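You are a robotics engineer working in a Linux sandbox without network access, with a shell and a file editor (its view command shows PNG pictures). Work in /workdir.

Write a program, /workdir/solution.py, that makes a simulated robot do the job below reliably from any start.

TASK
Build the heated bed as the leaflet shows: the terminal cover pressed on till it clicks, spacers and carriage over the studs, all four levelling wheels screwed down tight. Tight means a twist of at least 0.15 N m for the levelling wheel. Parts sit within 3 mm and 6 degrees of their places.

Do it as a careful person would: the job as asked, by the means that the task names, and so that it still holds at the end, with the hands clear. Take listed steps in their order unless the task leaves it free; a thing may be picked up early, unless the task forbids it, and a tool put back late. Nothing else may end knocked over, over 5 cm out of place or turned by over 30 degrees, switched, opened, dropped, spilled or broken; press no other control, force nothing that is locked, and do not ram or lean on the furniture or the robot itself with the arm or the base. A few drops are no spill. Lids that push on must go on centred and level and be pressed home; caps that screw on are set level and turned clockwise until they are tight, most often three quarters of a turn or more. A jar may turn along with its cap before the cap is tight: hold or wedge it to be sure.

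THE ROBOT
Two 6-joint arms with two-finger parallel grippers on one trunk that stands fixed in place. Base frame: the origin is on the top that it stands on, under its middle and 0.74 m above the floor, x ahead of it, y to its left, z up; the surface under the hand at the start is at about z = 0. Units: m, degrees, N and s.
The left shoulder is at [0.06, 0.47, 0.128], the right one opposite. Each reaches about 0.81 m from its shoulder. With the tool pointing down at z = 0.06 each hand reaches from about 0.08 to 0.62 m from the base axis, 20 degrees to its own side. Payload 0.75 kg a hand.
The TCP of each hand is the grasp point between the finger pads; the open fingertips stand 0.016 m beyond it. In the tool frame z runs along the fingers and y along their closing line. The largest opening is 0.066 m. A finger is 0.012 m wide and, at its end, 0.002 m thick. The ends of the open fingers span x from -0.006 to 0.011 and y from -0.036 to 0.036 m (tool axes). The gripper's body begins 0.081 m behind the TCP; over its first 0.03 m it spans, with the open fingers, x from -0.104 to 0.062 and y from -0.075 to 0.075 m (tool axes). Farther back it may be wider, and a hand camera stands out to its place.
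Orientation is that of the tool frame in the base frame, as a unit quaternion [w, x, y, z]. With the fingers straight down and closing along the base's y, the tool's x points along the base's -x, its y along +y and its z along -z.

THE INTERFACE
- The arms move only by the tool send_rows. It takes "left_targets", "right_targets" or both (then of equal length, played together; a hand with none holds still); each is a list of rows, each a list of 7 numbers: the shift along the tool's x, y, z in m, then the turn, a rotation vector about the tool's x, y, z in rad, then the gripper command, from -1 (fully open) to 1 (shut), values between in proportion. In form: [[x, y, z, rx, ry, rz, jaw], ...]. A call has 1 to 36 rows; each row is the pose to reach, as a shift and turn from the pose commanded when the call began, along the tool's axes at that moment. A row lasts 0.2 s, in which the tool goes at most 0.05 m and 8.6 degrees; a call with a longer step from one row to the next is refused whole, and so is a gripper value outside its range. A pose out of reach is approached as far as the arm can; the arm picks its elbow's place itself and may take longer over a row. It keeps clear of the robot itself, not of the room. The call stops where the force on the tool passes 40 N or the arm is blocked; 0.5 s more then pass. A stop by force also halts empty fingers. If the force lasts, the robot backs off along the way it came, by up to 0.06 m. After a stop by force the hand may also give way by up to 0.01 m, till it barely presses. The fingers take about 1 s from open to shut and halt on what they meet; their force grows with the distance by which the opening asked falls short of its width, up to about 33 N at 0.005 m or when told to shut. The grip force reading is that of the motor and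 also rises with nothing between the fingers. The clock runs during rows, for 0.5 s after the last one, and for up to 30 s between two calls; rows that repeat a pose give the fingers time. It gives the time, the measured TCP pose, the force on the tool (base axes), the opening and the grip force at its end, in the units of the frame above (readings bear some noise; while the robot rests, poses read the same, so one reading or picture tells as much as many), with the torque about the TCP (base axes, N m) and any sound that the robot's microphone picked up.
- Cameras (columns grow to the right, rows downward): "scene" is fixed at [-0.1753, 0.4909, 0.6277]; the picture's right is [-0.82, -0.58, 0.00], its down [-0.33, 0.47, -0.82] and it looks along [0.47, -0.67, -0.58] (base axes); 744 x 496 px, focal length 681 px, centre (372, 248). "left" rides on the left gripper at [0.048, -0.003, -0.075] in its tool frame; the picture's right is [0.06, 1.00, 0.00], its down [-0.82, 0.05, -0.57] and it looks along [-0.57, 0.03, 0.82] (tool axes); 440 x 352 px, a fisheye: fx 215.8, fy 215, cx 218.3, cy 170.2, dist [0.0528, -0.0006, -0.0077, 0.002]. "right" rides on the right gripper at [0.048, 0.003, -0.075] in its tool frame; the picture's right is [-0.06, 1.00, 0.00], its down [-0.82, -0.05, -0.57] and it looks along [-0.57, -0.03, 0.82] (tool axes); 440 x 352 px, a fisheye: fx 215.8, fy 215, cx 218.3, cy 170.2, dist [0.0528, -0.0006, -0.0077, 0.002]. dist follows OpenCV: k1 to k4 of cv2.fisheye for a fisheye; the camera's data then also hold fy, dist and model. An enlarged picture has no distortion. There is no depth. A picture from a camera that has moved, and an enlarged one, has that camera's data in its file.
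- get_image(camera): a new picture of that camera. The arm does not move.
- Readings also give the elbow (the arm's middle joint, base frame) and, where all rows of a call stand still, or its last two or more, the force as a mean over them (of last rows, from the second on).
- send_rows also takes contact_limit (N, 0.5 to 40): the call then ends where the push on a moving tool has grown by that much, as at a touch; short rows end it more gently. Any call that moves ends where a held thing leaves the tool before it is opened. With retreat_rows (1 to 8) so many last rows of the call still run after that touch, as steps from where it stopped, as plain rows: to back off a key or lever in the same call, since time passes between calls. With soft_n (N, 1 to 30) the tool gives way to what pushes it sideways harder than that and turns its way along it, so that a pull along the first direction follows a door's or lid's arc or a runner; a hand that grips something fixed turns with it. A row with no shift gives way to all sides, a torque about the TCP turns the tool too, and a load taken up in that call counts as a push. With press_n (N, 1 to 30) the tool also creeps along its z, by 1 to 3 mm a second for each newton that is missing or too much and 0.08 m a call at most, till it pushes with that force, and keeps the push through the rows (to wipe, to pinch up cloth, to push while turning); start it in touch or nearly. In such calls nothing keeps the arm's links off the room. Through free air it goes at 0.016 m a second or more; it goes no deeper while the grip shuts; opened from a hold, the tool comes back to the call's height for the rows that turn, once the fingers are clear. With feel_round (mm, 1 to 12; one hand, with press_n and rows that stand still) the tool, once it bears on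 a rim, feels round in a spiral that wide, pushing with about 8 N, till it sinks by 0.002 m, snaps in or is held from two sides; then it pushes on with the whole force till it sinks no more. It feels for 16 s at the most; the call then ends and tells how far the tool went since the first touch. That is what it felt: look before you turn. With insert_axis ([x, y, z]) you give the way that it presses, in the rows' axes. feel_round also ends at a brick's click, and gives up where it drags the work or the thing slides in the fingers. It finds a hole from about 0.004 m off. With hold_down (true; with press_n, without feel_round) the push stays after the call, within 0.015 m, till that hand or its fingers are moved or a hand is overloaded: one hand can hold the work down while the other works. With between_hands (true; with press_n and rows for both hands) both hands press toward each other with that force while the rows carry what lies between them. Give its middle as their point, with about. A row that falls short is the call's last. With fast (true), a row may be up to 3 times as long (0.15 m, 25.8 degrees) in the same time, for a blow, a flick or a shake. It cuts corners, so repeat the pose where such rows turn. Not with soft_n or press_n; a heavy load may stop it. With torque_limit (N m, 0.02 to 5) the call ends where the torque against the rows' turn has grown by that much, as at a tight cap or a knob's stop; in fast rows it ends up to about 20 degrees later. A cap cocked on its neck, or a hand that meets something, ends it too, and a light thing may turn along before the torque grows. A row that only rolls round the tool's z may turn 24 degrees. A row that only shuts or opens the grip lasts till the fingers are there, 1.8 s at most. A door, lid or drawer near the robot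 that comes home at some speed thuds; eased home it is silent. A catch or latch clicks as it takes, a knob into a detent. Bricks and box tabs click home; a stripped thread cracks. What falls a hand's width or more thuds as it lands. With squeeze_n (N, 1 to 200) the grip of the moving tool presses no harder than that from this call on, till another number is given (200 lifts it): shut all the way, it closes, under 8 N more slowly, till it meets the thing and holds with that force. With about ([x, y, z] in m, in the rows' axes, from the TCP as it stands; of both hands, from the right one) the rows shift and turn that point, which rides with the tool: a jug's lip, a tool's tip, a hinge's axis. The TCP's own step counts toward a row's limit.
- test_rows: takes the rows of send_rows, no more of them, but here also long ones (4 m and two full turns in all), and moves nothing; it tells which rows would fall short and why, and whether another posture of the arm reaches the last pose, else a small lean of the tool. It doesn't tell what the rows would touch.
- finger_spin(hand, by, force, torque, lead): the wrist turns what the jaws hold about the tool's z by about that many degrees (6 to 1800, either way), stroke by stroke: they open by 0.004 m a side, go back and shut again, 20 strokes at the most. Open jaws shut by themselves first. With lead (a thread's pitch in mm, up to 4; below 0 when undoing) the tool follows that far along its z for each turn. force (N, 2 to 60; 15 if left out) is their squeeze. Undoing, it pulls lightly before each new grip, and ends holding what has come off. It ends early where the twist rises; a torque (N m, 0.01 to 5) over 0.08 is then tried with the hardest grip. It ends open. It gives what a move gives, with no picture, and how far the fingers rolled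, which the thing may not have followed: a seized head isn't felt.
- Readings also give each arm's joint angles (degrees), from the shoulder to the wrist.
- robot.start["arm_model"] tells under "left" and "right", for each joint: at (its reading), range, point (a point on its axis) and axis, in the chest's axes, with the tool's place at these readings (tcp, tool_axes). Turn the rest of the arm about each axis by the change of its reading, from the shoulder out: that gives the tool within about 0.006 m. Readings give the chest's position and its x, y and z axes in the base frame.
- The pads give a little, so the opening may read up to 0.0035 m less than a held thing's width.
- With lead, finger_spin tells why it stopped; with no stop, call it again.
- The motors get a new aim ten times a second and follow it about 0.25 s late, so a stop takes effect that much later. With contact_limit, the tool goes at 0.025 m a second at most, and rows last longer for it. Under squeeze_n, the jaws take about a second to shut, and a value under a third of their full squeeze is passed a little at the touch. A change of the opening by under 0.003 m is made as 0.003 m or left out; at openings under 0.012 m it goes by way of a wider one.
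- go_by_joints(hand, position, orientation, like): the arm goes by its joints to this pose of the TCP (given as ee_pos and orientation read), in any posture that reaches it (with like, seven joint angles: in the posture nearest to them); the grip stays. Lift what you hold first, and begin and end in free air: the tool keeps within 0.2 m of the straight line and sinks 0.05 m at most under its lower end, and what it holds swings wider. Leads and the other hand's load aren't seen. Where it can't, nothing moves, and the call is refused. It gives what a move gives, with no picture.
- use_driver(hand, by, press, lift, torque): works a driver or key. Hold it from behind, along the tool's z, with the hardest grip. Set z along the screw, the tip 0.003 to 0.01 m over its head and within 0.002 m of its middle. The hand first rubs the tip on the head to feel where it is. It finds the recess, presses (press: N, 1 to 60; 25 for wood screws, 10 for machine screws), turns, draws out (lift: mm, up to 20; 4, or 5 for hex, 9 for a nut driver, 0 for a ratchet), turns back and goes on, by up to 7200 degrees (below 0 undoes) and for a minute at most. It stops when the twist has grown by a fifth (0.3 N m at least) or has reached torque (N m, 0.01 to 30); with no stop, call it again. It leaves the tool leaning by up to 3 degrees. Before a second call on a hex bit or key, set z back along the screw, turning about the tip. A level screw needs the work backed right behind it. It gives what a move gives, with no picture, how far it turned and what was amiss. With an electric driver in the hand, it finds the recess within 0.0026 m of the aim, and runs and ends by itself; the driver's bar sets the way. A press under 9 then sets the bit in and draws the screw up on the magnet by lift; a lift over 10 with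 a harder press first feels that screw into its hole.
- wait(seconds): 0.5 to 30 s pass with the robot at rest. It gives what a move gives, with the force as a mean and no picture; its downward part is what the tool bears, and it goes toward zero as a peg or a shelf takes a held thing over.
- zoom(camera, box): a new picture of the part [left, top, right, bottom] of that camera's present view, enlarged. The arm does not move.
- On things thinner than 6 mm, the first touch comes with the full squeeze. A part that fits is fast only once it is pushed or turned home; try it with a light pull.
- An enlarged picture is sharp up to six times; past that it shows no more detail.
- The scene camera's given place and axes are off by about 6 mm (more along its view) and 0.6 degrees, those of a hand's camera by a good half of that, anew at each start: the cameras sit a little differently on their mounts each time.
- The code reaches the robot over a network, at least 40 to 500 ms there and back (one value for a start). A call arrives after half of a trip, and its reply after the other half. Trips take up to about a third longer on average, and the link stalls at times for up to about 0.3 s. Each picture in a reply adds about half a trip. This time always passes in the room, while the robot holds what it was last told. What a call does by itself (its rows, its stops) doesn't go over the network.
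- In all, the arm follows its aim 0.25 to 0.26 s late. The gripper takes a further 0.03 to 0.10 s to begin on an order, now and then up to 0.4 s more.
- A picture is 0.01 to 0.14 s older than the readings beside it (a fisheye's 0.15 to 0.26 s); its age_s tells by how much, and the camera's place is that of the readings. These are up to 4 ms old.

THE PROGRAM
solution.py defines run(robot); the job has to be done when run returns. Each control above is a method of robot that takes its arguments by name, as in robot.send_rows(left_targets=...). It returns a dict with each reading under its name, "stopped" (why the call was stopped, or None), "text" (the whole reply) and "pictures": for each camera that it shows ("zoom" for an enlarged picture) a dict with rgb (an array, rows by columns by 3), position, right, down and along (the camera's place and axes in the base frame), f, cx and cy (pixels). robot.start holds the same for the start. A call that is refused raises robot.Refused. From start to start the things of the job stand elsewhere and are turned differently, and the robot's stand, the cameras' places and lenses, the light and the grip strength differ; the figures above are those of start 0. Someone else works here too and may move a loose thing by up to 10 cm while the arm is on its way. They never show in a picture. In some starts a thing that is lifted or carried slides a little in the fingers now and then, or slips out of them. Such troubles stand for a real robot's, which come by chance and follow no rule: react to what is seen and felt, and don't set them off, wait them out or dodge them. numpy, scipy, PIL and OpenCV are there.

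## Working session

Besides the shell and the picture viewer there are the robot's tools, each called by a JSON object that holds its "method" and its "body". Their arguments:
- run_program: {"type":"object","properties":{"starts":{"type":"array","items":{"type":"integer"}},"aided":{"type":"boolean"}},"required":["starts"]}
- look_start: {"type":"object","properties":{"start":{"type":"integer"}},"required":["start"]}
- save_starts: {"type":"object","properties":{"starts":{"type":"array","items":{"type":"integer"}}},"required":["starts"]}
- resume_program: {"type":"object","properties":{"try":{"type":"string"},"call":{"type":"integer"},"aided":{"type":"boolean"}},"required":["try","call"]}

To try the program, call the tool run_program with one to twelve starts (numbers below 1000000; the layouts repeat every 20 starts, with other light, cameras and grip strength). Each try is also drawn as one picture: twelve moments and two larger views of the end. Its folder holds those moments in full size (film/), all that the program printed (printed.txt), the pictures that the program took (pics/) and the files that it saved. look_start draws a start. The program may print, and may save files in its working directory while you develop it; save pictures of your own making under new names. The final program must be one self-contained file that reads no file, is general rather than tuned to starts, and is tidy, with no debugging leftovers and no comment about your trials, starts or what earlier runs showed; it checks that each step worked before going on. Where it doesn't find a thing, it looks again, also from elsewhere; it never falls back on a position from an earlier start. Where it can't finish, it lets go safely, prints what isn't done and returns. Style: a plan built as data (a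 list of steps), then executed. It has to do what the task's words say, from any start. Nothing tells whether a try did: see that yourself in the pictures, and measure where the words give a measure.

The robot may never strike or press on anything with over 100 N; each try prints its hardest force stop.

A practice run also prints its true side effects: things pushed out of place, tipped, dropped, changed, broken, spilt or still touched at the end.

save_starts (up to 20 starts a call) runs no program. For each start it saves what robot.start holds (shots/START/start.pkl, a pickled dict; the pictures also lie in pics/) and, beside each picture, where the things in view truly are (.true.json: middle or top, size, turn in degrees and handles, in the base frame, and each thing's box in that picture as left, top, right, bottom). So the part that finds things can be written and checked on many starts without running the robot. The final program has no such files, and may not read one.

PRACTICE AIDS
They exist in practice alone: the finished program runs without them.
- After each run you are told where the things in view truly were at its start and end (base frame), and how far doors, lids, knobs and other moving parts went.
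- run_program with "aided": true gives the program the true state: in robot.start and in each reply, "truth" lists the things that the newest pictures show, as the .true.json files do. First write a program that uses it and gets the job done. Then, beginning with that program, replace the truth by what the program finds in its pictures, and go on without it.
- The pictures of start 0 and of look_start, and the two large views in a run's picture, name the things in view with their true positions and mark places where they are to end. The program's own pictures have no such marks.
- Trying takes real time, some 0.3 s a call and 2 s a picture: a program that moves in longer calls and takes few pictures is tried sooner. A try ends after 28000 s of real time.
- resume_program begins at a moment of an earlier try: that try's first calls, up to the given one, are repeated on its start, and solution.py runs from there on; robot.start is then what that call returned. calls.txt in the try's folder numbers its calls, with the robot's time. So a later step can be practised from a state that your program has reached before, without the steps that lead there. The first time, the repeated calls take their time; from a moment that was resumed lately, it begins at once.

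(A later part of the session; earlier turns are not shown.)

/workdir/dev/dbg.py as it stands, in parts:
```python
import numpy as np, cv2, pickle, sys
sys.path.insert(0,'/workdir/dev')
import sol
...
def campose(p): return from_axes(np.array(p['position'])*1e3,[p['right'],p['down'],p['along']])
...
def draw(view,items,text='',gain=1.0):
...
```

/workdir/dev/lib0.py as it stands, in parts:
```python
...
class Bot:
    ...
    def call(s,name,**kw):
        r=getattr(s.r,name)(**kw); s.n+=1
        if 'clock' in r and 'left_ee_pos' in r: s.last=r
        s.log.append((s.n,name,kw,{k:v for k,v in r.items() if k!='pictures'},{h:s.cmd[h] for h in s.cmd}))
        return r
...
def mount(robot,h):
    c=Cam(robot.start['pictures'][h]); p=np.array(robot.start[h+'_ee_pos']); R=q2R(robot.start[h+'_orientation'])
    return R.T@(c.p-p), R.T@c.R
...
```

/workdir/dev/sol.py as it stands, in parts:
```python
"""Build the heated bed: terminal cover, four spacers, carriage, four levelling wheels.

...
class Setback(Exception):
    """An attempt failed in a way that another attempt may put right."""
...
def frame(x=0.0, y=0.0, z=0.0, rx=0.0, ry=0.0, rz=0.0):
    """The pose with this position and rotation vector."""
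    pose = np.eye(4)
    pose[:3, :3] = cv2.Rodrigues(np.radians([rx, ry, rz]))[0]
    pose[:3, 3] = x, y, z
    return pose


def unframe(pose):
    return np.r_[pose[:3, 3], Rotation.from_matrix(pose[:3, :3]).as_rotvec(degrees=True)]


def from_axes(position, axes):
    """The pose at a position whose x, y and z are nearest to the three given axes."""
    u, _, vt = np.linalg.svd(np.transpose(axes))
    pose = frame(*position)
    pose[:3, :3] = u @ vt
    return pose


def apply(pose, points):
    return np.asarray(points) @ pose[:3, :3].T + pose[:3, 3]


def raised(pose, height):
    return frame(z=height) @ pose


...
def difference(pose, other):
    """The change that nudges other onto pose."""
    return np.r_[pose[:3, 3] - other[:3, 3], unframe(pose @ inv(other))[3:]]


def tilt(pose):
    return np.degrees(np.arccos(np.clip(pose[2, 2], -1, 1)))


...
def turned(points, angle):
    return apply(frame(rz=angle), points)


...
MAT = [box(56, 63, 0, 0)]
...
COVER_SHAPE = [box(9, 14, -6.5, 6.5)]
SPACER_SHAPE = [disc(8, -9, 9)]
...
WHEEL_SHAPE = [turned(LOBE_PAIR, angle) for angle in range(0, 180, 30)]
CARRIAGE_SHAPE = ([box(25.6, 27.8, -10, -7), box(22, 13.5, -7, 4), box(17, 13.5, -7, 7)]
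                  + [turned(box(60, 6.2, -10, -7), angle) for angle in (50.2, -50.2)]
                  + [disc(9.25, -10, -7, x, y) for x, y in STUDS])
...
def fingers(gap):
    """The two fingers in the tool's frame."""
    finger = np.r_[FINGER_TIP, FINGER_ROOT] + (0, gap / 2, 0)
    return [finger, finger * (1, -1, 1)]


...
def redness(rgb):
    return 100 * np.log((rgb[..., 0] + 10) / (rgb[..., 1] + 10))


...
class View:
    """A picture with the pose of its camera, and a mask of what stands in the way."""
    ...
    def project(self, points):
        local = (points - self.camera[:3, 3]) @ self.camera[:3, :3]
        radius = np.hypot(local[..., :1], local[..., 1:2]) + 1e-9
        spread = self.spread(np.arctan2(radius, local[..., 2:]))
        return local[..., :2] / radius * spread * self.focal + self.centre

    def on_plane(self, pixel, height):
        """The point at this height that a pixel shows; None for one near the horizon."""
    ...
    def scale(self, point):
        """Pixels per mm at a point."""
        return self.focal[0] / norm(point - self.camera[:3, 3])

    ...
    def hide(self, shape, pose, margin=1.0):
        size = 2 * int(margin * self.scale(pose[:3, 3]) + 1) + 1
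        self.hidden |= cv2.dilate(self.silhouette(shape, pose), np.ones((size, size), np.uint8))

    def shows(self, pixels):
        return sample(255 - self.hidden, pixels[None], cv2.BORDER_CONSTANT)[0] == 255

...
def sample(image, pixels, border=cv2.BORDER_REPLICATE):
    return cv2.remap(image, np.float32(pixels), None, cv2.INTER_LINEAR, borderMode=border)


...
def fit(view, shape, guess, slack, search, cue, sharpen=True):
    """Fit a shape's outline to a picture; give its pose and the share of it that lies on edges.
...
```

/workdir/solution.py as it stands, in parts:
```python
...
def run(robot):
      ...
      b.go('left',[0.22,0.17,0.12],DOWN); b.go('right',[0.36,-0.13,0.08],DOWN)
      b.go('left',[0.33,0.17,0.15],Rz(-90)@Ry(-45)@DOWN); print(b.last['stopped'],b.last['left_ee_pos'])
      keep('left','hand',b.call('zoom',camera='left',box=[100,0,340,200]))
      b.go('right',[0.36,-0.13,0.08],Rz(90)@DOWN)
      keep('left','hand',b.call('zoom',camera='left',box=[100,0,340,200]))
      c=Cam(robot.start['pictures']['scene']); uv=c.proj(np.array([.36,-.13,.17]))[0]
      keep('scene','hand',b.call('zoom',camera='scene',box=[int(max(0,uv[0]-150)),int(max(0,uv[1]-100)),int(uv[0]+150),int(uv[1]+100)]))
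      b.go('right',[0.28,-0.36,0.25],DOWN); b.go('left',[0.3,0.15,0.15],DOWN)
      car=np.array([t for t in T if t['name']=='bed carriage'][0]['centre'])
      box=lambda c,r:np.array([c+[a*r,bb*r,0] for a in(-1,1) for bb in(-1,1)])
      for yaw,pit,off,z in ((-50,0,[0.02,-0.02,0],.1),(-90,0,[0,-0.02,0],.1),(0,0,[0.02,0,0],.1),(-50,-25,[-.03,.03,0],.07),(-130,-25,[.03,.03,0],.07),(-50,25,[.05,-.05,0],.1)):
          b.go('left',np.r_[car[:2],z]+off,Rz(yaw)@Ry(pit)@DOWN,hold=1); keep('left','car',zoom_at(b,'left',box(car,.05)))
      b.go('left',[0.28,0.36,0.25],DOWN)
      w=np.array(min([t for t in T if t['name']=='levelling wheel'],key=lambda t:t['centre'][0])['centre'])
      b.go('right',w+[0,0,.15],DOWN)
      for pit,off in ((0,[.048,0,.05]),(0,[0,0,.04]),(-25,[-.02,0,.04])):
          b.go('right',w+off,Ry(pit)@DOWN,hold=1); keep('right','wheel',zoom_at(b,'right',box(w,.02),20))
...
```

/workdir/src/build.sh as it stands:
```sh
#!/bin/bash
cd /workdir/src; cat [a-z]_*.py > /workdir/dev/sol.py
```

View /tmp/a.png

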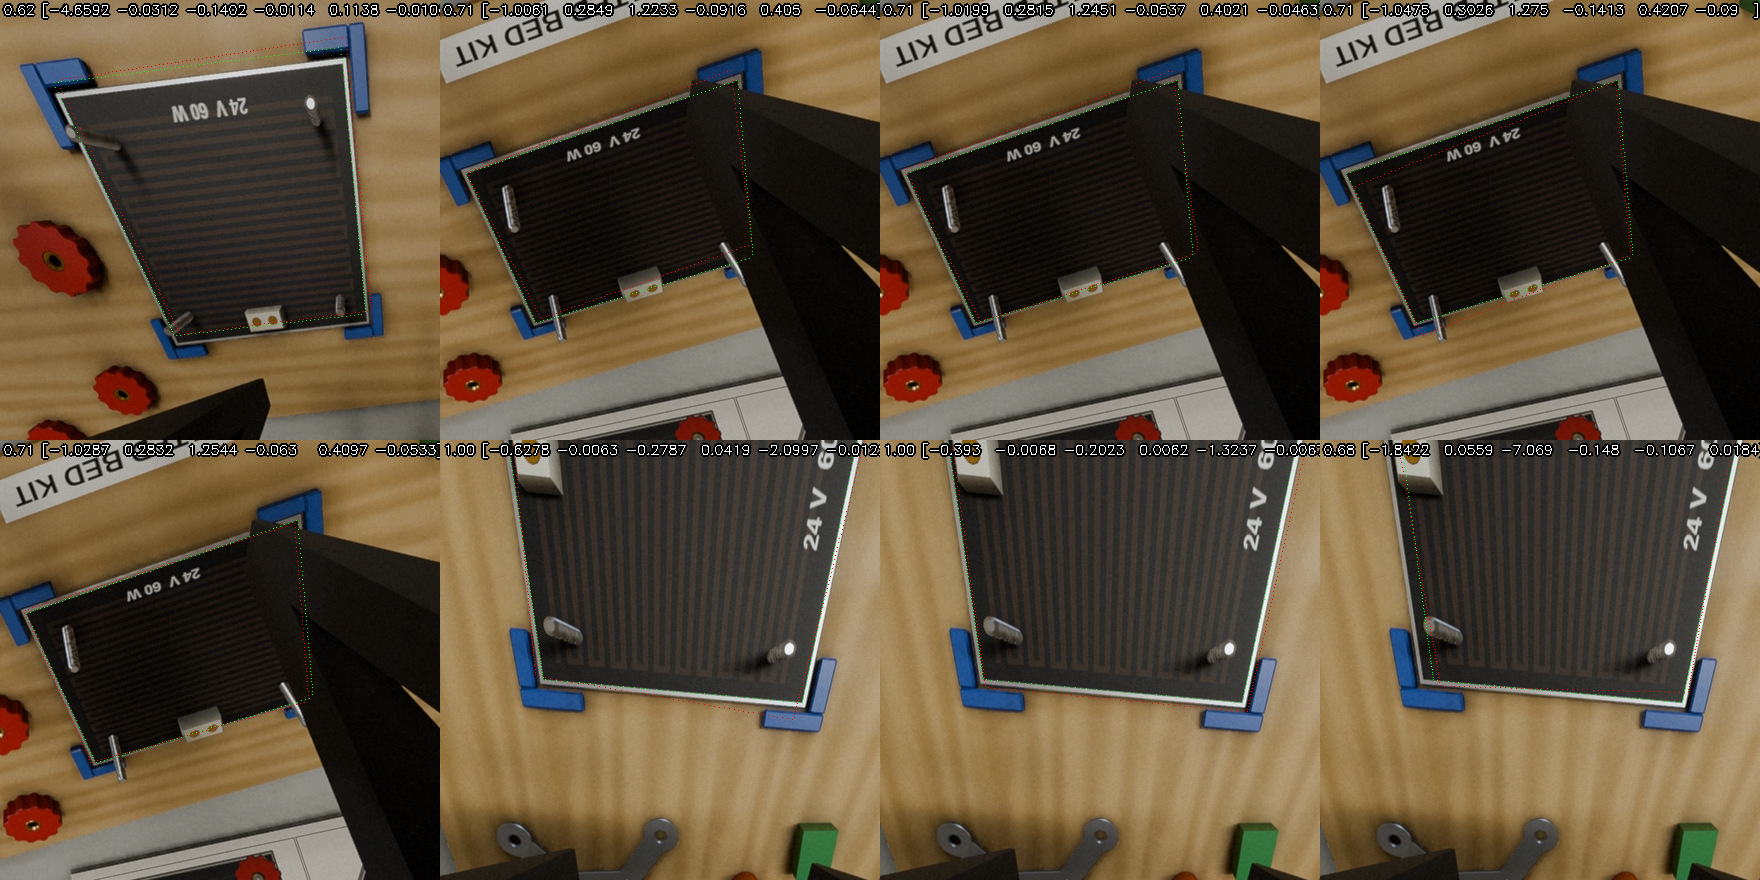

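```bash
cd /workdir; cat > /tmp/u4.py <<'E'
import sys,json; sys.path.insert(0,'/workdir/dev')
from dbg import *
for s in range(20):
    T={}
    for cam in ('scene','left','right'):
        for t in json.load(open(f'shots/{s}/pics/000_{cam}.true.json'))['things']: T[(t['name'],tuple(t['centre']))]=t
    T=list(T.values()); L=[t for t in T if 'leaflet' in t['name']][0]
    P=[t for t in T if t['name'] in('levelling wheel','silicone spacer','terminal cover')]
    n=np.array([np.cos(np.radians(L['yaw']+90)),np.sin(np.radians(L['yaw']+90))]); c=np.array(L['centre'][:2])
    d=[( (c-np.array(t['centre'][:2]))@n-L['size'][1]/2)*1e3 for t in P]
    r={'levelling wheel':18,'silicone spacer':8,'terminal cover':14}
    g=min(norm(np.subtract(a['centre'][:2],b['centre'][:2]))*1e3-r[a['name']]-r[b['name']] for a in P for b in P if a is not b)
    print(s,len(P),'leaf',L['centre'][:2],L['yaw'],L['size'],'min foot dist',round(min(d)),'maxx',max(t['centre'][0] for t in P),'gap',round(g),'y',min(t['centre'][1] for t in P),max(t['centre'][1] for t in P),sorted({t['name'] for t in T}-set(r)-{'bed carriage','heated bed','bed kit board','heated bed leaflet'}))
st=pickle.load(open('shots/0/start.pkl','rb')); v=View(st['pictures']['scene'],campose(st['pictures']['scene']))
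for z in (265,): print(v.on_plane(np.array([210,35.]),z) , v.camera[:3,3])
print(v.on_plane(np.array([294,192.]),0),v.on_plane(np.array([85,335.]),0))
E
python /tmp/u4.py
```

```text
0 9 leaf [0.617, -0.066] -83.0 [0.42, 0.193, 0.265] min foot dist 67 maxx 0.453 gap 33 y -0.28 0.156 ['teal t-shirt', 'washing tub']
1 9 leaf [0.64, 0.022] -96.0 [0.42, 0.193, 0.265] min foot dist 43 maxx 0.471 gap 19 y -0.271 0.189 ['folded teal t-shirt', 'teal t-shirt']
2 9 leaf [0.616, -0.002] -97.0 [0.42, 0.193, 0.265] min foot dist 45 maxx 0.453 gap 42 y -0.219 0.256 ['folded teal t-shirt', 'teal t-shirt', 'washing tub']
3 9 leaf [0.617, -0.04] -84.0 [0.42, 0.193, 0.265] min foot dist 77 maxx 0.452 gap 36 y -0.28 0.223 ['folded teal t-shirt', 'teal t-shirt', 'washing tub']
4 9 leaf [0.644, -0.001] -84.0 [0.42, 0.193, 0.265] min foot dist 85 maxx 0.46 gap 26 y -0.279 0.176 ['folded teal t-shirt', 'teal t-shirt', 'washing tub']
5 9 leaf [0.612, -0.044] -93.0 [0.42, 0.193, 0.265] min foot dist 34 maxx 0.47 gap 23 y -0.28 0.22 ['folded teal t-shirt']
6 9 leaf [0.645, -0.015] -87.0 [0.42, 0.193, 0.265] min foot dist 86 maxx 0.469 gap 35 y -0.277 0.207 ['folded teal t-shirt']
7 9 leaf [0.632, -0.023] -96.0 [0.42, 0.193, 0.265] min foot dist 45 maxx 0.473 gap 24 y -0.264 0.204 ['folded teal t-shirt', 'teal t-shirt', 'washing tub']
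8 9 leaf [0.633, 0.039] -85.0 [0.42, 0.193, 0.265] min foot dist 106 maxx 0.45 gap 42 y -0.28 0.2 ['folded teal t-shirt']
9 9 leaf [0.648, -0.084] -91.0 [0.42, 0.193, 0.265] min foot dist 89 maxx 0.462 gap 20 y -0.264 0.201 ['folded teal t-shirt', 'teal t-shirt', 'washing tub']
10 9 leaf [0.603, -0.128] -92.0 [0.42, 0.193, 0.265] min foot dist 53 maxx 0.454 gap 47 y -0.28 0.192 ['folded teal t-shirt', 'teal t-shirt', 'washing tub']
11 9 leaf [0.619, -0.171] -99.0 [0.42, 0.193, 0.265] min foot dist 62 maxx 0.45 gap 23 y -0.28 0.227 ['folded teal t-shirt']
12 9 leaf [0.647, -0.006] -92.0 [0.42, 0.193, 0.265] min foot dist 69 maxx 0.473 gap 17 y -0.28 0.22 ['folded teal t-shirt', 'teal t-shirt', 'washing tub']
13 9 leaf [0.633, -0.043] -95.0 [0.42, 0.193, 0.265] min foot dist 51 maxx 0.467 gap 23 y -0.248 0.222 ['folded teal t-shirt', 'teal t-shirt', 'washing tub']
14 9 leaf [0.636, -0.136] -95.0 [0.42, 0.193, 0.265] min foot dist 79 maxx 0.454 gap 32 y -0.273 0.22 ['folded teal t-shirt', 'teal t-shirt', 'washing tub']
15 9 leaf [0.623, -0.069] -95.0 [0.42, 0.193, 0.265] min foot dist 44 maxx 0.466 gap 22 y -0.252 0.155 ['folded teal t-shirt', 'teal t-shirt', 'washing tub']
16 9 leaf [0.642, -0.045] -93.0 [0.42, 0.193, 0.265] min foot dist 66 maxx 0.467 gap 21 y -0.274 0.223 ['folded teal t-shirt', 'teal t-shirt', 'washing tub']
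17 9 leaf [0.642, -0.035] -92.0 [0.42, 0.193, 0.265] min foot dist 73 maxx 0.464 gap 30 y -0.28 0.227 ['folded teal t-shirt', 'teal t-shirt']
18 9 leaf [0.599, -0.156] -87.0 [0.42, 0.193, 0.265] min foot dist 55 maxx 0.445 gap 34 y -0.26 0.196 ['folded teal t-shirt', 'teal t-shirt', 'washing tub']
19 9 leaf [0.65, -0.1] -90.0 [0.42, 0.193, 0.265] min foot dist 88 maxx 0.466 gap 25 y -0.281 0.225 ['folded teal t-shirt', 'teal t-shirt', 'washing tub']
[ 686.17 -268.14  265.  ] [-175.3  490.9  627.7]
[ 549.74 -293.67    0.  ] [533.86 156.88   0.  ]
```

```bash
cd /workdir/src && cat >> c_vision.py <<'E'
def best_fit(view, shape, guesses, *settings):
    return max((fit(view, shape, guess, *settings) for guess in guesses), key=lambda f: f[1])


def edge_directions(image):
    """The direction of the edge at each pixel, as a doubled angle that ignores its sign."""
    gx, gy = (np.atleast_3d(cv2.Sobel(image, cv2.CV_32F, *order)) for order in ((1, 0), (0, 1)))
    field = np.dstack([(gx ** 2 - gy ** 2).sum(axis=2), (2 * gx * gy).sum(axis=2)])
    field /= (gx ** 2 + gy ** 2).sum(axis=2, keepdims=True) + 3
    return cv2.GaussianBlur(field, (0, 0), 1)


def search_flat(view, shape, height):
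    """The likeliest poses of a large flat shape, found in the picture as seen from above."""
    cell, reach = 2, 40
    grid = np.moveaxis(np.mgrid[0:620:cell, -420:420:cell], 0, 2)
    pixels = view.project(np.dstack([grid, np.full(grid.shape[:2], height + shape[0][:, 2].max())]))
    field = edge_directions(np.log(sample(view.rgb, pixels) + 20))
    field *= sample(255 - view.hidden, pixels, cv2.BORDER_CONSTANT)[..., None] == 255
    found = []
    for yaw in range(0, 180, 4):
        stencil = np.zeros((2 * reach + 1,) * 2, np.float32)
        for piece in shape:
            corners = np.int32(8 * (turned(piece, yaw)[:, [1, 0]] / cell + reach))
            cv2.fillConvexPoly(stencil, cv2.convexHull(corners), 4, shift=3)
        match = cv2.matchTemplate(field, edge_directions(stencil), cv2.TM_CCORR)
        row, column = np.unravel_index(match.argmax(), match.shape)
        found.append((match.max(), frame(*grid[row + reach, column + reach], height, rz=yaw)))
    return [pose for _, pose in sorted(found, key=lambda f: -f[0])[:4]]


E
cat > d_arm.py <<'E'
# ---------------------------------------------------------------------------------- arms

DOWN = frame(ry=180)
OPEN_GAP = 66.0
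TRAVEL_HEIGHT = 100.0
JOINT_MIN = np.array([-170, -60, 21, -80, 15, -168])
JOINT_MAX = np.array([170, 77, 150, 80, 122, 168])
FRICTION_PLAY = np.array([0.35, 0.75, -0.65, 0.35, 0.3, 0.35])
ERROR_SPREAD = np.array([0.7, 0.7, 0.7, 3, 3, 3, 5, 5, 5])


class Arm:
    """One arm and its camera.  Poses are true ones, unless they are called read poses."""

    def __init__(self, robot, side):
        self.robot, self.side, self.reading = robot, side, robot.start
        model = robot.start["arm_model"][side]
        shoulder, elbow, wrist = 1000 * np.array(model["point"])[[1, 3, 5]]
        chest = from_axes(1000 * np.array(robot.start["chest position"]), robot.start["chest axes"])
        self.shoulder = apply(chest, shoulder)
        self.links = np.array([norm(elbow - shoulder), norm(wrist - elbow),
                               norm(1000 * np.array(model["tcp"]) - wrist)])
        self.sign = np.sign(self.shoulder[1])
        self.error = np.zeros(9)
        self.aim = self.read_pose()
        self.jaw = -1.0
        self.fisheye = robot.start["pictures"][side]
        self.mount = inv(self.aim) @ from_axes(
            1000 * np.array(self.fisheye["position"]),
            [self.fisheye[axis] for axis in ("right", "down", "along")])

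    def joints(self, pose):
        """Swing, upper arm's lean, elbow's bend and the three wrist angles for a tool pose."""
        upper, fore, hand = self.links
        x, y, z = wrist = pose[:3, 3] - hand * pose[:3, 2] - self.shoulder
        bend = np.arccos(np.clip((wrist @ wrist - upper ** 2 - fore ** 2) / (2 * upper * fore), -1, 1))
        lean = (np.arctan2(np.hypot(x, y), z)
                - np.arctan2(fore * np.sin(bend), upper + fore * np.cos(bend)))
        swing, lean, bend = np.degrees([np.arctan2(y, x), lean, bend])
        rest = frame(ry=-lean - bend) @ frame(rz=-swing) @ pose
        return np.r_[swing, lean, bend, np.degrees(np.arctan2(rest[1, 2], rest[0, 2])), tilt(rest),
                     np.degrees(np.arctan2(rest[2, 1], -rest[2, 0]))]

    def tool_pose(self, joints):
        upper, fore, hand = self.links
        return (frame(*self.shoulder, rz=joints[0]) @ frame(ry=joints[1])
                @ frame(z=upper, ry=joints[2]) @ frame(z=fore, rz=joints[3])
                @ frame(ry=joints[4]) @ frame(z=hand, rz=joints[5]))

    def to_true(self, read):
        return frame(*self.error[6:]) @ self.tool_pose(self.joints(read) + self.error[:6])

    def to_read(self, pose):
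        return self.tool_pose(self.joints(frame(*-self.error[6:]) @ pose) - self.error[:6])

    def read_pose(self):
        turn = Rotation.from_quat(np.roll(self.reading[f"{self.side}_orientation"], -1))
        return frame(*1000 * np.array(self.reading[f"{self.side}_ee_pos"]),
                     *turn.as_rotvec(degrees=True))

    def pose(self):
        return self.to_true(self.read_pose())

    def gap(self):
        return 1000 * self.reading[f"{self.side}_finger_gap"]

    def strain(self, pose, hover=30.0):
        """How awkward it is to work at a pose and just above it; infinite if out of reach."""
        low, high = self.joints(pose), self.joints(raised(pose, hover))
        above = self.joints(raised(pose, max(hover, TRAVEL_HEIGHT - pose[2, 3])))
        if any((q < JOINT_MIN).any() or (q > JOINT_MAX).any() for q in (low, high)) or above[2] < 13:
            return np.inf
        return max(0, 38 - high[2]) / 8 + max(0, abs(low[5]) - 60) / 60 + abs(low[3]) / 40

    def call(self, control, **arguments):
        """Use one of the robot's controls; tell whether it ran without being stopped."""
        self.reading = getattr(self.robot, control)(**arguments)
        if self.reading["stopped"] or control != "send_rows":
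            self.aim = self.read_pose()
        return not self.reading["stopped"]

    def send(self, reads, **options):
        steps = [unframe(inv(self.aim) @ read) for read in reads]
        rows = [[*step[:3] / 1000, *np.radians(step[3:]), self.jaw] for step in steps]
        self.aim = reads[-1]
        return self.call("send_rows", **{f"{self.side}_targets": rows}, **options)

    def run_through(self, reads):
        if not self.send(reads):
            raise Setback(self.reading["stopped"])

    def set_gap(self, gap, **options):
        self.jaw = float(np.clip(1 - 2 * gap / OPEN_GAP, -1, 1))
        self.send([self.aim] * 3, **options)

    def line(self, start, end, step=30.0):
        """Read poses along a straight line, turning as the joints' ranges allow."""
        first, last = self.joints(start), self.joints(end)
        turn = abs(last - first)
        count = max(norm(end[:3, 3] - start[:3, 3]) / step, (turn.sum() - turn[2]) / 8)
        reads = []
        for share in np.linspace(0, 1, int(count) + 2)[1:]:
            reads.append(self.tool_pose(first + share * (last - first)))
            reads[-1][:3, 3] = start[:3, 3] + share * (end[:3, 3] - start[:3, 3])
        return reads

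    def travel(self, pose):
        """Go up, across and down to a pose."""
        end = self.to_read(pose)
        corners = [self.aim, end]
        if norm(difference(end, self.aim)[[0, 1, 3, 4, 5]]) > 15:
            corners[1:1] = [raised(read, max(0, TRAVEL_HEIGHT - read[2, 3])) for read in corners]
        reads = [read for pair in zip(corners, corners[1:]) for read in self.line(*pair)]
        for first in range(0, len(reads), 20):
            self.run_through(reads[first:first + 20] + reads[first:first + 20][-1:])

    def park(self):
        if self.sign * self.aim[1, 3] < 340:
            self.travel(raised(self.pose(), max(0, 130 - self.aim[2, 3])) if
                        self.sign * self.aim[1, 3] > 150 else self.pose())
            self.travel(frame(280, 360 * self.sign, 250) @ DOWN)

    def shaken(self, reads, sizes):
        """The read poses, with the joints rocked to and fro so that friction lets them follow."""
        return [self.tool_pose(self.joints(read) + (-1) ** index * size * FRICTION_PLAY)
                for index, (read, size) in enumerate(zip(reads, sizes))]

    def settle(self, pose, tolerance=0.4):
        """Bring the tool exactly to a nearby pose in free air."""
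        end = self.to_read(pose)
        for _ in range(6):
            way = self.line(self.aim, end, 10)
            self.run_through(way + self.shaken([end] * 12, np.linspace(1.8, 0.6, 12)) + [end])
            self.aim = self.read_pose()
            if norm(difference(end, self.aim) * (1, 1, 0.5, 1, 1, 1)) < tolerance:
                return

    def look(self, points=None, tool=None):
        """A whole picture, or one enlarged round some points, given where the tool is."""
        tool = self.pose() if tool is None else tool
        if points is None:
            picture = self.robot.get_image(camera=self.side)["pictures"][self.side]
        else:
            pixels = View(self.fisheye, tool @ self.mount).project(points)
            size = np.array(self.fisheye["rgb"].shape[1::-1])
            low = np.clip(pixels.min(axis=0), 0, size - 60)
            high = np.clip(pixels.max(axis=0), low + 60, size)
            picture = self.robot.zoom(camera=self.side,
                                      box=[int(n) for n in (*low, *high)])["pictures"]["zoom"]
        view = View(picture, tool @ self.mount)
        view.hide(fingers(self.gap()), tool)
        return view

    def find_mount(self):
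        """Find where the camera sits on the hand, from the fingertips against the table."""
        for x, y in ((130, 140), (140, 240), (150, 60), (280, 200)):
            self.travel(frame(x, y * self.sign, 120) @ DOWN)
            view = self.look(box(20, 50, 16, 16) + (4, 0, 0), np.eye(4))
            view.hidden[:] = 0
            pose, score = best_fit(view, fingers(self.gap()), [frame(x) for x in (0, -6, 6)],
                                   (8, 3, 8, 0.2, 0.2, 0.3), 8, darkness)
            if score > 0.8:
                self.mount = inv(pose) @ self.mount
                return
        raise Setback(f"the {self.side} camera does not show the fingertips")


E
cat > e_parts.py <<'E'
# --------------------------------------------------------------------------------- parts

@dataclass(eq=False)
class Kind:
    name: str
    shape: list
    cue: object      # the colour measure in which it stands out
    half: tuple      # half the size of what the fingers hold
    period: float    # the turn after which it looks the same; 0 if it is round
    is_round: bool
    tipped: tuple    # the turns that lay it on a side
    squeeze: float   # N


COVER = Kind("terminal cover", COVER_SHAPE, greenness, (9, 14, 6.5), 180, False,
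             (frame(ry=90), frame(rx=90)), 25)
SPACER = Kind("spacer", SPACER_SHAPE, redness, (8, 8, 9), 0, True, (frame(ry=90),), 12)
CARRIAGE = Kind("carriage", CARRIAGE_SHAPE, greyness, (22, 13.5, 7), 180, False, (), 30)
WHEEL = Kind("levelling wheel", WHEEL_SHAPE, redness, (18, 18, 5.5), 30, True, (), 20)


@dataclass(eq=False)
class Part:
    kind: Kind
    pose: np.ndarray

    def corners(self):
        return apply(self.pose, np.vstack(self.kind.shape))

    def surroundings(self, margin):
        """Points that enclose the part with a margin, to enlarge a picture round."""
        return (self.corners()[:, None] + box(margin, margin, -margin, margin)).reshape(-1, 3)

    def rested(self, ground):
        return Part(self.kind, raised(self.pose, ground - self.corners()[:, 2].min()))


def distance(pose, other):
    return norm(pose[:2, 3] - other[:2, 3])


def coloured_blobs(view, wood):
    """The middles and the sizes (in pixels) of the green, orange and red patches."""
    rgb = cv2.GaussianBlur(view.rgb, (0, 0), 0.7)
    red, green, blue = np.moveaxis(rgb, 2, 0)
    reddish = (redness(rgb) > wood + 28) & (red > 35)
    pure_red = green - blue < 0.15 * (red - blue)
    masks = {COVER: (redness(rgb) < wood - 42) & (green > 1.15 * blue) & (green > 25),
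             SPACER: reddish & ~pure_red, WHEEL: reddish & pure_red}
    for kind, mask in masks.items():
        mask = cv2.morphologyEx(np.uint8(mask), cv2.MORPH_OPEN, np.ones((3, 3), np.uint8))
        count, _, stats, middles = cv2.connectedComponentsWithStats(mask)
        for label in range(1, count):
            yield kind, middles[label], stats[label, cv2.CC_STAT_AREA]


E
./build.sh; cat > /workdir/dev/wrap.py <<'E'
"""dev wrapper: logs calls, pictures and fits"""
import sys,pickle,time,numpy as np,cv2
sys.path.insert(0,'/workdir/dev')
import sol, dbg
from sol import *
class Rec:
    def __init__(s,robot):
        s._r=robot; s.start=robot.start; s.Refused=robot.Refused; s.n=0; s.f=open('log.txt','w'); s.truth=None; s.pics=[]
    def log(s,*a): print(*a,file=s.f,flush=True)
    def __getattr__(s,name):
        fn=getattr(s._r,name)
        def g(**kw):
            r=fn(**kw); s.n+=1
            if 'truth' in r: s.truth=r['truth']
            o={k:(len(v) if k.endswith('targets') else v) for k,v in kw.items()}
            h='left' if 'left_targets' in kw or kw.get('hand')=='left' else 'right'
            if h+'_ee_pos' in r and name not in('zoom','get_image'):
                extra=[l for l in r['text'].split('\n') if not l.startswith(('clock','left_','right_','chest'))]
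                s.log(f"#{s.n} t={r['clock']:.0f}",name,o,(np.array(r[h+'_ee_pos'])*1e3).round(1),'F',np.array(r[h+'_wrist_force']),'Tz',r[h+'_torque'][2],'gap',round(r[h+'_finger_gap']*1e3,1),r[h+'_gripper_force'],*extra)
            else: s.log(f'#{s.n}',name,o)
            return r
        return g
E
cat > /workdir/solution.py <<'E'
import sys; sys.path.insert(0,'/workdir/dev')
from wrap import *
def run(robot):
    R=Rec(robot); A={h:Arm(R,h) for h in('right','left')}; D=[]
    try:
        A['left'].park()
        for h in A:
            a=A[h]; m=a.mount.copy(); a.find_mount(); R.log('mount',difference(a.mount,m))
            for x in (210,370):
                a.travel(frame(x,135*a.sign,250)@DOWN); D.append((h,a.look()))
            if h=='right' and robot.start['left_ee_pos'][0]>0:
              for P in ((310,-108),(390,-12)):
                T=frame(*P,85,rz=90)@DOWN
                a.travel(T); n=R.n; a.settle(T); R.log('settle',R.n-n,difference(a.pose(),T))
                for name,size,step,rep in (('a',1.2,1.0,1),('b',1.6,1.0,1),('c',1.1,2.0,2),('d',0,1.0,1)):
                    a.settle(raised(T,12)); S=a.aim.copy(); E=[]
                    for k in range(3):
                        n=int(8/step); rows=a.shaken([raised(S,-8*k-step*(i+1)) for i in range(n)],[size]*n)
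                        a.send([r for r in rows for _ in range(rep)]+[raised(S,-8*k-8)]); E.append(difference(a.read_pose(),a.aim)[:3])
                    R.log('feed',name,*E)
            a.park()
    finally: pickle.dump((robot.start.get('truth'),D),open('data.pkl','wb'))
E
```

```text
(no output)
```

{"method": "run_program", "body": {"starts": [0,8,13,14], "aided": true}}

```text
start 0: the program ran to its end; ended at 322 s after 105 calls; force stops 0; side effects: none; picture: runs/008_start0/film.png
truly, at the start (base frame, m): silicone spacer middle [0.289, 0.156, 0.019], turned 175.0 degrees; silicone spacer middle [0.236, -0.041, 0.019], turned 98.0 degrees; silicone spacer middle [0.216, -0.116, 0.008], turned 90.0 degrees; silicone spacer middle [0.165, 0.115, 0.009], turned 124.0 degrees; bed carriage middle [0.415, 0.147, 0.019], turned -79.0 degrees; terminal cover middle [0.228, 0.026, 0.017], turned -166.0 degrees; levelling wheel middle [0.453, -0.069, 0.016], turned -115.0 degrees; levelling wheel middle [0.318, -0.28, 0.016], turned -67.0 degrees; levelling wheel middle [0.308, 0.1, 0.016], turned 156.0 degrees; levelling wheel middle [0.371, -0.223, 0.016], turned 82.0 degrees; heated bed middle [0.35, -0.06, 0.027], turned -90.0 degrees; bed kit board middle [0.35, -0.06, 0.008], turned -90.0 degrees; teal t-shirt middle [0.365, 0.423, 0.039], its own corners (two of the hem, then the upper outer ends) [[0.361, 0.343, 0.006], [0.342, 0.419, 0.005], [0.464, 0.44, 0.005], [0.292, 0.363, 0.007]], the middle of its top edge [0.418, 0.514, 0.005], 17% lying open; washing tub middle [0.375, 0.415, 0.03], turned 0.0 degrees; heated bed leaflet middle [0.617, -0.066, 0.133], turned -83.0 degrees
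truly, at the end (base frame, m): silicone spacer middle [0.289, 0.156, 0.019], turned 175.0 degrees; silicone spacer middle [0.236, -0.041, 0.019], turned 98.0 degrees; silicone spacer middle [0.216, -0.116, 0.008], turned 90.0 degrees; silicone spacer middle [0.165, 0.115, 0.009], turned 124.0 degrees; bed carriage middle [0.415, 0.147, 0.019], turned -79.0 degrees; terminal cover middle [0.228, 0.026, 0.017], turned -166.0 degrees; levelling wheel middle [0.453, -0.069, 0.016], turned -115.0 degrees; levelling wheel middle [0.318, -0.28, 0.016], turned -67.0 degrees; levelling wheel middle [0.308, 0.1, 0.016], turned 156.0 degrees; levelling wheel middle [0.371, -0.223, 0.016], turned 82.0 degrees; teal t-shirt middle [0.365, 0.423, 0.039], its own corners (two of the hem, then the upper outer ends) [[0.361, 0.343, 0.006], [0.342, 0.419, 0.005], [0.464, 0.44, 0.005], [0.292, 0.363, 0.007]], the middle of its top edge [0.418, 0.514, 0.005], 17% lying open; folded teal t-shirt middle [0.322, -0.5, 0.052], turned -90.0 degrees; washing tub middle [0.375, 0.415, 0.03], turned 0.0 degrees; folded teal t-shirt middle [0.333, -0.501, 0.031], turned -89.0 degrees; folded teal t-shirt middle [0.324, -0.498, 0.01], turned -91.0 degrees; heated bed middle [0.35, -0.06, 0.027], turned -90.0 degrees

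start 8: the program ran to its end; ended at 302 s after 103 calls; force stops 0; side effects: none; picture: runs/008_start8/film.png
truly, at the start (base frame, m): silicone spacer middle [0.289, 0.2, 0.019], turned 96.0 degrees; silicone spacer middle [0.297, 0.097, 0.019], turned 27.0 degrees; silicone spacer middle [0.235, -0.028, 0.019], turned -18.0 degrees; silicone spacer middle [0.242, 0.134, 0.019], turned -106.0 degrees; bed carriage middle [0.39, 0.12, 0.019], turned -84.0 degrees; terminal cover middle [0.2, -0.202, 0.009], turned 97.0 degrees; levelling wheel middle [0.346, -0.196, 0.016], turned 81.0 degrees; levelling wheel middle [0.318, -0.28, 0.016], turned -67.0 degrees; levelling wheel middle [0.45, -0.195, 0.016], turned -95.0 degrees; levelling wheel middle [0.394, -0.264, 0.016], turned 17.0 degrees; heated bed middle [0.35, -0.06, 0.027], turned -90.0 degrees; bed kit board middle [0.35, -0.06, 0.008], turned -90.0 degrees; heated bed leaflet middle [0.633, 0.039, 0.133], turned -85.0 degrees; folded teal t-shirt middle [0.322, -0.5, 0.052], turned -90.0 degrees; folded teal t-shirt middle [0.333, -0.501, 0.031], turned -89.0 degrees; folded teal t-shirt middle [0.324, -0.498, 0.01], turned -91.0 degrees
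truly, at the end (base frame, m): silicone spacer middle [0.289, 0.2, 0.019], turned 96.0 degrees; silicone spacer middle [0.297, 0.097, 0.019], turned 27.0 degrees; silicone spacer middle [0.235, -0.028, 0.019], turned -18.0 degrees; silicone spacer middle [0.242, 0.134, 0.019], turned -106.0 degrees; bed carriage middle [0.39, 0.12, 0.019], turned -84.0 degrees; terminal cover middle [0.2, -0.202, 0.009], turned 97.0 degrees; levelling wheel middle [0.346, -0.196, 0.016], turned 81.0 degrees; levelling wheel middle [0.318, -0.28, 0.016], turned -67.0 degrees; levelling wheel middle [0.45, -0.195, 0.016], turned -95.0 degrees; levelling wheel middle [0.394, -0.264, 0.016], turned 17.0 degrees; teal t-shirt middle [0.365, 0.423, 0.039], its own corners (two of the hem, then the upper outer ends) [[0.361, 0.343, 0.006], [0.342, 0.419, 0.005], [0.464, 0.44, 0.005], [0.292, 0.363, 0.007]], the middle of its top edge [0.418, 0.514, 0.005], 17% lying open; folded teal t-shirt middle [0.322, -0.5, 0.052], turned -90.0 degrees; washing tub middle [0.375, 0.415, 0.03], turned 0.0 degrees; folded teal t-shirt middle [0.333, -0.501, 0.031], turned -89.0 degrees; folded teal t-shirt middle [0.324, -0.498, 0.01], turned -91.0 degrees; heated bed middle [0.35, -0.06, 0.027], turned -90.0 degrees

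start 13: the program ran to its end; ended at 312 s after 104 calls; force stops 0; side effects: none; picture: runs/008_start13/film.png
truly, at the start (base frame, m): silicone spacer middle [0.267, 0.222, 0.009], turned 134.0 degrees; silicone spacer middle [0.297, 0.041, 0.019], turned 55.0 degrees; silicone spacer middle [0.259, 0.013, 0.019], turned 25.0 degrees; silicone spacer middle [0.226, 0.141, 0.019], turned 122.0 degrees; bed carriage middle [0.342, 0.132, 0.019], turned 91.0 degrees; terminal cover middle [0.217, 0.03, 0.013], turned 58.0 degrees; levelling wheel middle [0.452, -0.05, 0.016], turned -160.0 degrees; levelling wheel middle [0.458, -0.19, 0.016], turned 125.0 degrees; levelling wheel middle [0.444, -0.109, 0.016], turned -3.0 degrees; levelling wheel middle [0.467, -0.248, 0.016], turned -177.0 degrees; heated bed middle [0.35, -0.06, 0.027], turned -90.0 degrees; bed kit board middle [0.35, -0.06, 0.008], turned -90.0 degrees; heated bed leaflet middle [0.633, -0.043, 0.133], turned -95.0 degrees; teal t-shirt middle [0.365, 0.423, 0.039], its own corners (two of the hem, then the upper outer ends) [[0.361, 0.343, 0.006], [0.342, 0.419, 0.005], [0.464, 0.44, 0.005], [0.292, 0.363, 0.007]], the middle of its top edge [0.418, 0.514, 0.005], 17% lying open; washing tub middle [0.375, 0.415, 0.03], turned 0.0 degrees; folded teal t-shirt middle [0.322, -0.5, 0.052], turned -90.0 degrees
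truly, at the end (base frame, m): silicone spacer middle [0.267, 0.222, 0.009], turned 134.0 degrees; silicone spacer middle [0.297, 0.041, 0.019], turned 55.0 degrees; silicone spacer middle [0.259, 0.013, 0.019], turned 25.0 degrees; silicone spacer middle [0.226, 0.141, 0.019], turned 122.0 degrees; bed carriage middle [0.342, 0.132, 0.019], turned 91.0 degrees; terminal cover middle [0.217, 0.03, 0.013], turned 58.0 degrees; levelling wheel middle [0.452, -0.05, 0.016], turned -160.0 degrees; levelling wheel middle [0.458, -0.19, 0.016], turned 125.0 degrees; levelling wheel middle [0.444, -0.109, 0.016], turned -3.0 degrees; levelling wheel middle [0.467, -0.248, 0.016], turned -177.0 degrees; teal t-shirt middle [0.365, 0.423, 0.039], its own corners (two of the hem, then the upper outer ends) [[0.361, 0.343, 0.006], [0.342, 0.419, 0.005], [0.464, 0.44, 0.005], [0.292, 0.363, 0.007]], the middle of its top edge [0.418, 0.514, 0.005], 17% lying open; folded teal t-shirt middle [0.322, -0.5, 0.052], turned -90.0 degrees; washing tub middle [0.375, 0.415, 0.03], turned 0.0 degrees; folded teal t-shirt middle [0.333, -0.501, 0.031], turned -89.0 degrees; folded teal t-shirt middle [0.324, -0.498, 0.01], turned -91.0 degrees; heated bed middle [0.35, -0.06, 0.027], turned -90.0 degrees

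start 14: the program ran to its end; ended at 309 s after 106 calls; force stops 0; side effects: none; picture: runs/008_start14/film.png
truly, at the start (base frame, m): silicone spacer middle [0.218, 0.22, 0.009], turned 159.0 degrees; silicone spacer middle [0.201, 0.113, 0.009], turned -107.0 degrees; silicone spacer middle [0.288, 0.15, 0.019], turned 36.0 degrees; silicone spacer middle [0.302, 0.104, 0.019], turned 79.0 degrees; bed carriage middle [0.4, 0.157, 0.019], turned -108.0 degrees; terminal cover middle [0.219, -0.044, 0.014], turned -170.0 degrees; levelling wheel middle [0.448, -0.273, 0.016], turned -40.0 degrees; levelling wheel middle [0.379, -0.258, 0.016], turned 163.0 degrees; levelling wheel middle [0.454, -0.02, 0.016], turned -11.0 degrees; levelling wheel middle [0.417, -0.16, 0.016], turned -168.0 degrees; heated bed middle [0.35, -0.06, 0.027], turned -90.0 degrees; bed kit board middle [0.35, -0.06, 0.008], turned -90.0 degrees; teal t-shirt middle [0.365, 0.423, 0.039], its own corners (two of the hem, then the upper outer ends) [[0.361, 0.343, 0.006], [0.342, 0.419, 0.005], [0.464, 0.44, 0.005], [0.292, 0.363, 0.007]], the middle of its top edge [0.418, 0.514, 0.005], 17% lying open; washing tub middle [0.375, 0.415, 0.03], turned 0.0 degrees; heated bed leaflet middle [0.636, -0.136, 0.133], turned -95.0 degrees; folded teal t-shirt middle [0.322, -0.5, 0.052], turned -90.0 degrees
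truly, at the end (base frame, m): silicone spacer middle [0.218, 0.22, 0.009], turned 159.0 degrees; silicone spacer middle [0.201, 0.113, 0.009], turned -107.0 degrees; silicone spacer middle [0.288, 0.15, 0.019], turned 36.0 degrees; silicone spacer middle [0.302, 0.104, 0.019], turned 79.0 degrees; bed carriage middle [0.4, 0.157, 0.019], turned -108.0 degrees; terminal cover middle [0.219, -0.044, 0.014], turned -170.0 degrees; levelling wheel middle [0.448, -0.273, 0.016], turned -40.0 degrees; levelling wheel middle [0.379, -0.258, 0.016], turned 163.0 degrees; levelling wheel middle [0.454, -0.02, 0.016], turned -11.0 degrees; levelling wheel middle [0.417, -0.16, 0.016], turned -168.0 degrees; teal t-shirt middle [0.365, 0.423, 0.039], its own corners (two of the hem, then the upper outer ends) [[0.361, 0.343, 0.006], [0.342, 0.419, 0.005], [0.464, 0.44, 0.005], [0.292, 0.363, 0.007]], the middle of its top edge [0.418, 0.514, 0.005], 17% lying open; folded teal t-shirt middle [0.322, -0.5, 0.052], turned -90.0 degrees; washing tub middle [0.375, 0.415, 0.03], turned 0.0 degrees; folded teal t-shirt middle [0.333, -0.501, 0.031], turned -89.0 degrees; folded teal t-shirt middle [0.324, -0.498, 0.01], turned -91.0 degrees; heated bed middle [0.35, -0.06, 0.027], turned -90.0 degrees
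```

```bash
cd /workdir/runs; grep -h -E '^(mount|settle|feed)' 008_start{0,8}/log.txt; grep -A7 'x' 008_start0/log.txt | head -5; sed -n 8,18p 008_start0/log.txt | cut -c1-150
cat > /tmp/u5.py <<'E'
import sys; sys.path.insert(0,'/workdir/dev')
from dbg import *
import time
ims=[]
for s in (0,8,13,14):
    tr,D=pickle.load(open(f'/workdir/runs/008_start{s}/data.pkl','rb'))
    for h,v in D:
        t=time.time(); it=[]; txt=''
        for shape,z,cue,sh in ((MAT,13,darkness,False),(CARRIAGE_SHAPE,20,greyness,True)):
            G=search_flat(v,shape,z); T,sc=best_fit(v,shape,G,(5,5,10,3,3,4),7,cue,sh); it.append((shape,T,(0,255,0))); txt+=f'{sc:.2f} {unframe(T)[[0,1,2,5]].round()} '
        g=np.moveaxis(np.mgrid[240:460:5,-310:190:5,10:11],0,3)[:,:,0]; px=v.project(g); r=redness(sample(v.rgb,px))[v.shows(px.reshape(-1,2)).reshape(px.shape[:2])]; wood=np.median(r)
        im=draw(v,it,txt)
        for k,c,a in coloured_blobs(v,wood):
            P=v.on_plane(c,15)
            if P is None: continue
            A=a/v.scale(P)**2
            if A>60: cv2.putText(im,f'{k.name.split()[-1][0]}{A:.0f}',tuple(int(x) for x in c),0,.35,(255,255,0),1)
        print(s,h,txt,round(wood),round(time.time()-t,2)); ims.append(im[:352])
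cv2.imwrite('/tmp/a.png',np.vstack([np.hstack(ims[i:i+4]) for i in (0,4,8)]))
E
python /tmp/u5.py
```

```text
mount [ 0.9   0.3  -3.91  0.06 -0.04  0.1 ]
settle 6 [-0.7  -0.7  -0.3  -0.24  0.08  0.08]
feed a [-0.3  0.5  2.5] [-0.3  0.3  3.3] [-0.1 -0.5  1.9]
feed b [-0.1 -0.8  1.3] [0.3 0.4 0.4] [1.4 1.1 3. ]
feed c [ 0.5 -1.8  0.9] [ 1.3 -0.3  3.1] [ 1.2 -0.9  1. ]
feed d [0.8 1.3 5.8] [1.5 2.2 7.8] [1.3 2.4 8.3]
settle 6 [-1.6  -1.5  -6.6  -0.49  0.32  0.16]
feed a [2. 2. 2.] [ 1.2  1.1 -3.9] [ 0.8  0.  -1.2]
feed b [ 0.7  0.5 -2.8] [-0.1 -0.4 -0.9] [-0.3 -1.3 -5.1]
feed c [ 0.6 -1.7 -4.5] [-0.4 -2.5  1.6] [ 0.5 -3.  -2. ]
feed d [1.1 1.3 3.8] [1.  1.3 3.6] [0.8 0.9 2.6]
mount [-2.04 -0.72  2.37  0.02 -0.05 -0.13]
mount [ 4.04 -0.96 -2.06 -0.12  0.13  0.43]
settle 6 [ 0.    0.3   0.5   0.24 -0.08 -0.16]
feed a [ 0.4 -0.1  3.2] [1.7 1.4 3.2] [ 1.5 -0.3  3.3]
feed b [2.3 0.7 2.5] [2.5 0.7 2.2] [ 1.  -1.   1.7]
feed c [-1.2 -2.7  1.2] [-0.4 -0.5  0.4] [-1.2 -0.4  3.1]
feed d [1.9 2.5 7.7] [2.  2.5 9.3] [2.2 2.7 9.2]
settle 6 [-0.6  -1.5   0.8  -0.32  0.16 -0.08]
feed a [ 2.3  1.7 -0.1] [ 1.7  1.3 -1.8] [ 1.3  0.2 -0.9]
feed b [1.5 1.7 5.9] [0.3 0.3 1.1] [-0.4 -0.5 -2. ]
feed c [ 2.1 -0.7  0.5] [-1.6 -2.2 -1.2] [ 1.3 -2.   4.2]
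feed d [1.3 1.3 0.9] [1.4 1.3 2.6] [1.3 0.7 0.3]
mount [ 4.03  5.11 -7.02 -0.23  0.03  0.15]
#4 zoom {'camera': 'right', 'box': [107, 91, 325, 172]}
mount [ 0.9   0.3  -3.91  0.06 -0.04  0.1 ]
#5 t=11 send_rows {'right_targets': 10} [ 207.1 -135.5  250.2] F [-3.5 -5.9 -4.2] Tz -0.1 gap 65.9 0.0 right joints allow a turn about the tool's z of: [110.0, -240.0]
#6 get_image {'camera': 'right'}
#7 t=15 send_rows {'right_targets': 12} [ 367.7 -134.5  251.1] F [-7.6 -7.4 -4.4] Tz -0.08 gap 65.9 0.0 right joints allow a turn about the tool's z of: [120.0, -220.0]
#7 t=15 send_rows {'right_targets': 12} [ 367.7 -134.5  251.1] F [-7.6 -7.4 -4.4] Tz -0.08 gap 65.9 0.0 right joints allow a turn about the tool's z o
#8 get_image {'camera': 'right'}
#9 t=20 send_rows {'right_targets': 19} [ 312.2 -107.2   91.1] F [1.3 1.1 3.3] Tz -0.04 gap 65.9 0.1 right joints allow a turn about the tool's z of: 
#10 t=23 send_rows {'right_targets': 14} [ 309.3 -109.7   83.6] F [-2.3 -5.1 -2.9] Tz 0.04 gap 65.9 0.0 right joints allow a turn about the tool's z o
#11 t=27 send_rows {'right_targets': 14} [ 309.5 -106.9   84.3] F [-0.8  0.1 -2. ] Tz -0.04 gap 65.9 0.1 right joints allow a turn about the tool's z 
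#12 t=30 send_rows {'right_targets': 14} [ 311.2 -107.4   84.9] F [-0.4  0.  -1.8] Tz -0.02 gap 65.9 0.0 right joints allow a turn about the tool's z 
#13 t=34 send_rows {'right_targets': 14} [ 309.1 -109.3   84.7] F [-2.2 -3.3 -1.6] Tz 0.0 gap 65.9 0.0 right joints allow a turn about the tool's z of
#14 t=38 send_rows {'right_targets': 14} [ 310.4 -107.3   85.1] F [ 0.3  0.2 -1.1] Tz -0.05 gap 65.9 0.1 right joints allow a turn about the tool's z 
#15 t=41 send_rows {'right_targets': 14} [ 309.3 -108.7   84.7] F [ 0.  -1.5 -0.7] Tz 0.01 gap 65.9 0.1 right joints allow a turn about the tool's z o
settle 6 [-0.7  -0.7  -0.3  -0.24  0.08  0.08]
#16 t=45 send_rows {'right_targets': 15} [ 310.9 -105.8   95.9] F [2.8 4.  0.1] Tz -0.04 gap 65.9 0.1 right joints allow a turn about the tool's z of:
0 right 0.93 [343. -46.  12. 179.] 0.26 [ 134. -339.   21.   44.]  23 1.19
0 right 0.99 [347. -45.  14.  -0.] 0.91 [413. 167.  27.  11.]  22 1.18
0 left 0.33 [ 301. -196.   13.   14.] 0.94 [413. 148.  17.  11.]  20 0.8
0 left 0.99 [349. -63.   9.   0.] 0.91 [412. 147.  21.  11.]  19 0.83
8 right 0.88 [353. -83.  11.  89.] 0.55 [ 384. -235.   19.  173.]  21 1.18
8 right 0.96 [344. -69.  10.  -1.] 0.89 [386. 110.  17.   5.]  20 1.23
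8 left 0.40 [516. 104.  22. 153.] 0.95 [385. 120.  15.   4.]  19 1.17
8 left 0.94 [340. -60.   8.  -2.] 1.00 [384. 121.  18.   5.]  18 1.2
13 right 0.74 [344. -89.  10.  88.] 0.94 [338. 106.  16.  -3.]  26 0.95
13 right 0.97 [337. -65.  14. 177.] 0.89 [339. 127.  24. 178.]  25 0.89
13 left 0.20 [523.  52.  10. 144.] 0.95 [333. 140.  15.   3.]  24 0.83
13 left 0.94 [352. -65.   8.   2.] 0.95 [335. 131.  19.   3.]  23 0.83
14 right 0.94 [342. -59.   8.  -2.] 0.45 [ 470. -288.   21.   87.]  28 1.05
14 right 0.95 [345. -50.  14. 178.] 0.93 [404. 168.  27. 159.]  27 0.87
14 left 1.00 [333. -85.  15.  -3.] 0.88 [390. 133.  18. 159.]  22 0.94
14 left 0.97 [336. -75.  19. 177.] 0.92 [397. 141.  21. 159.]  21 0.91
```

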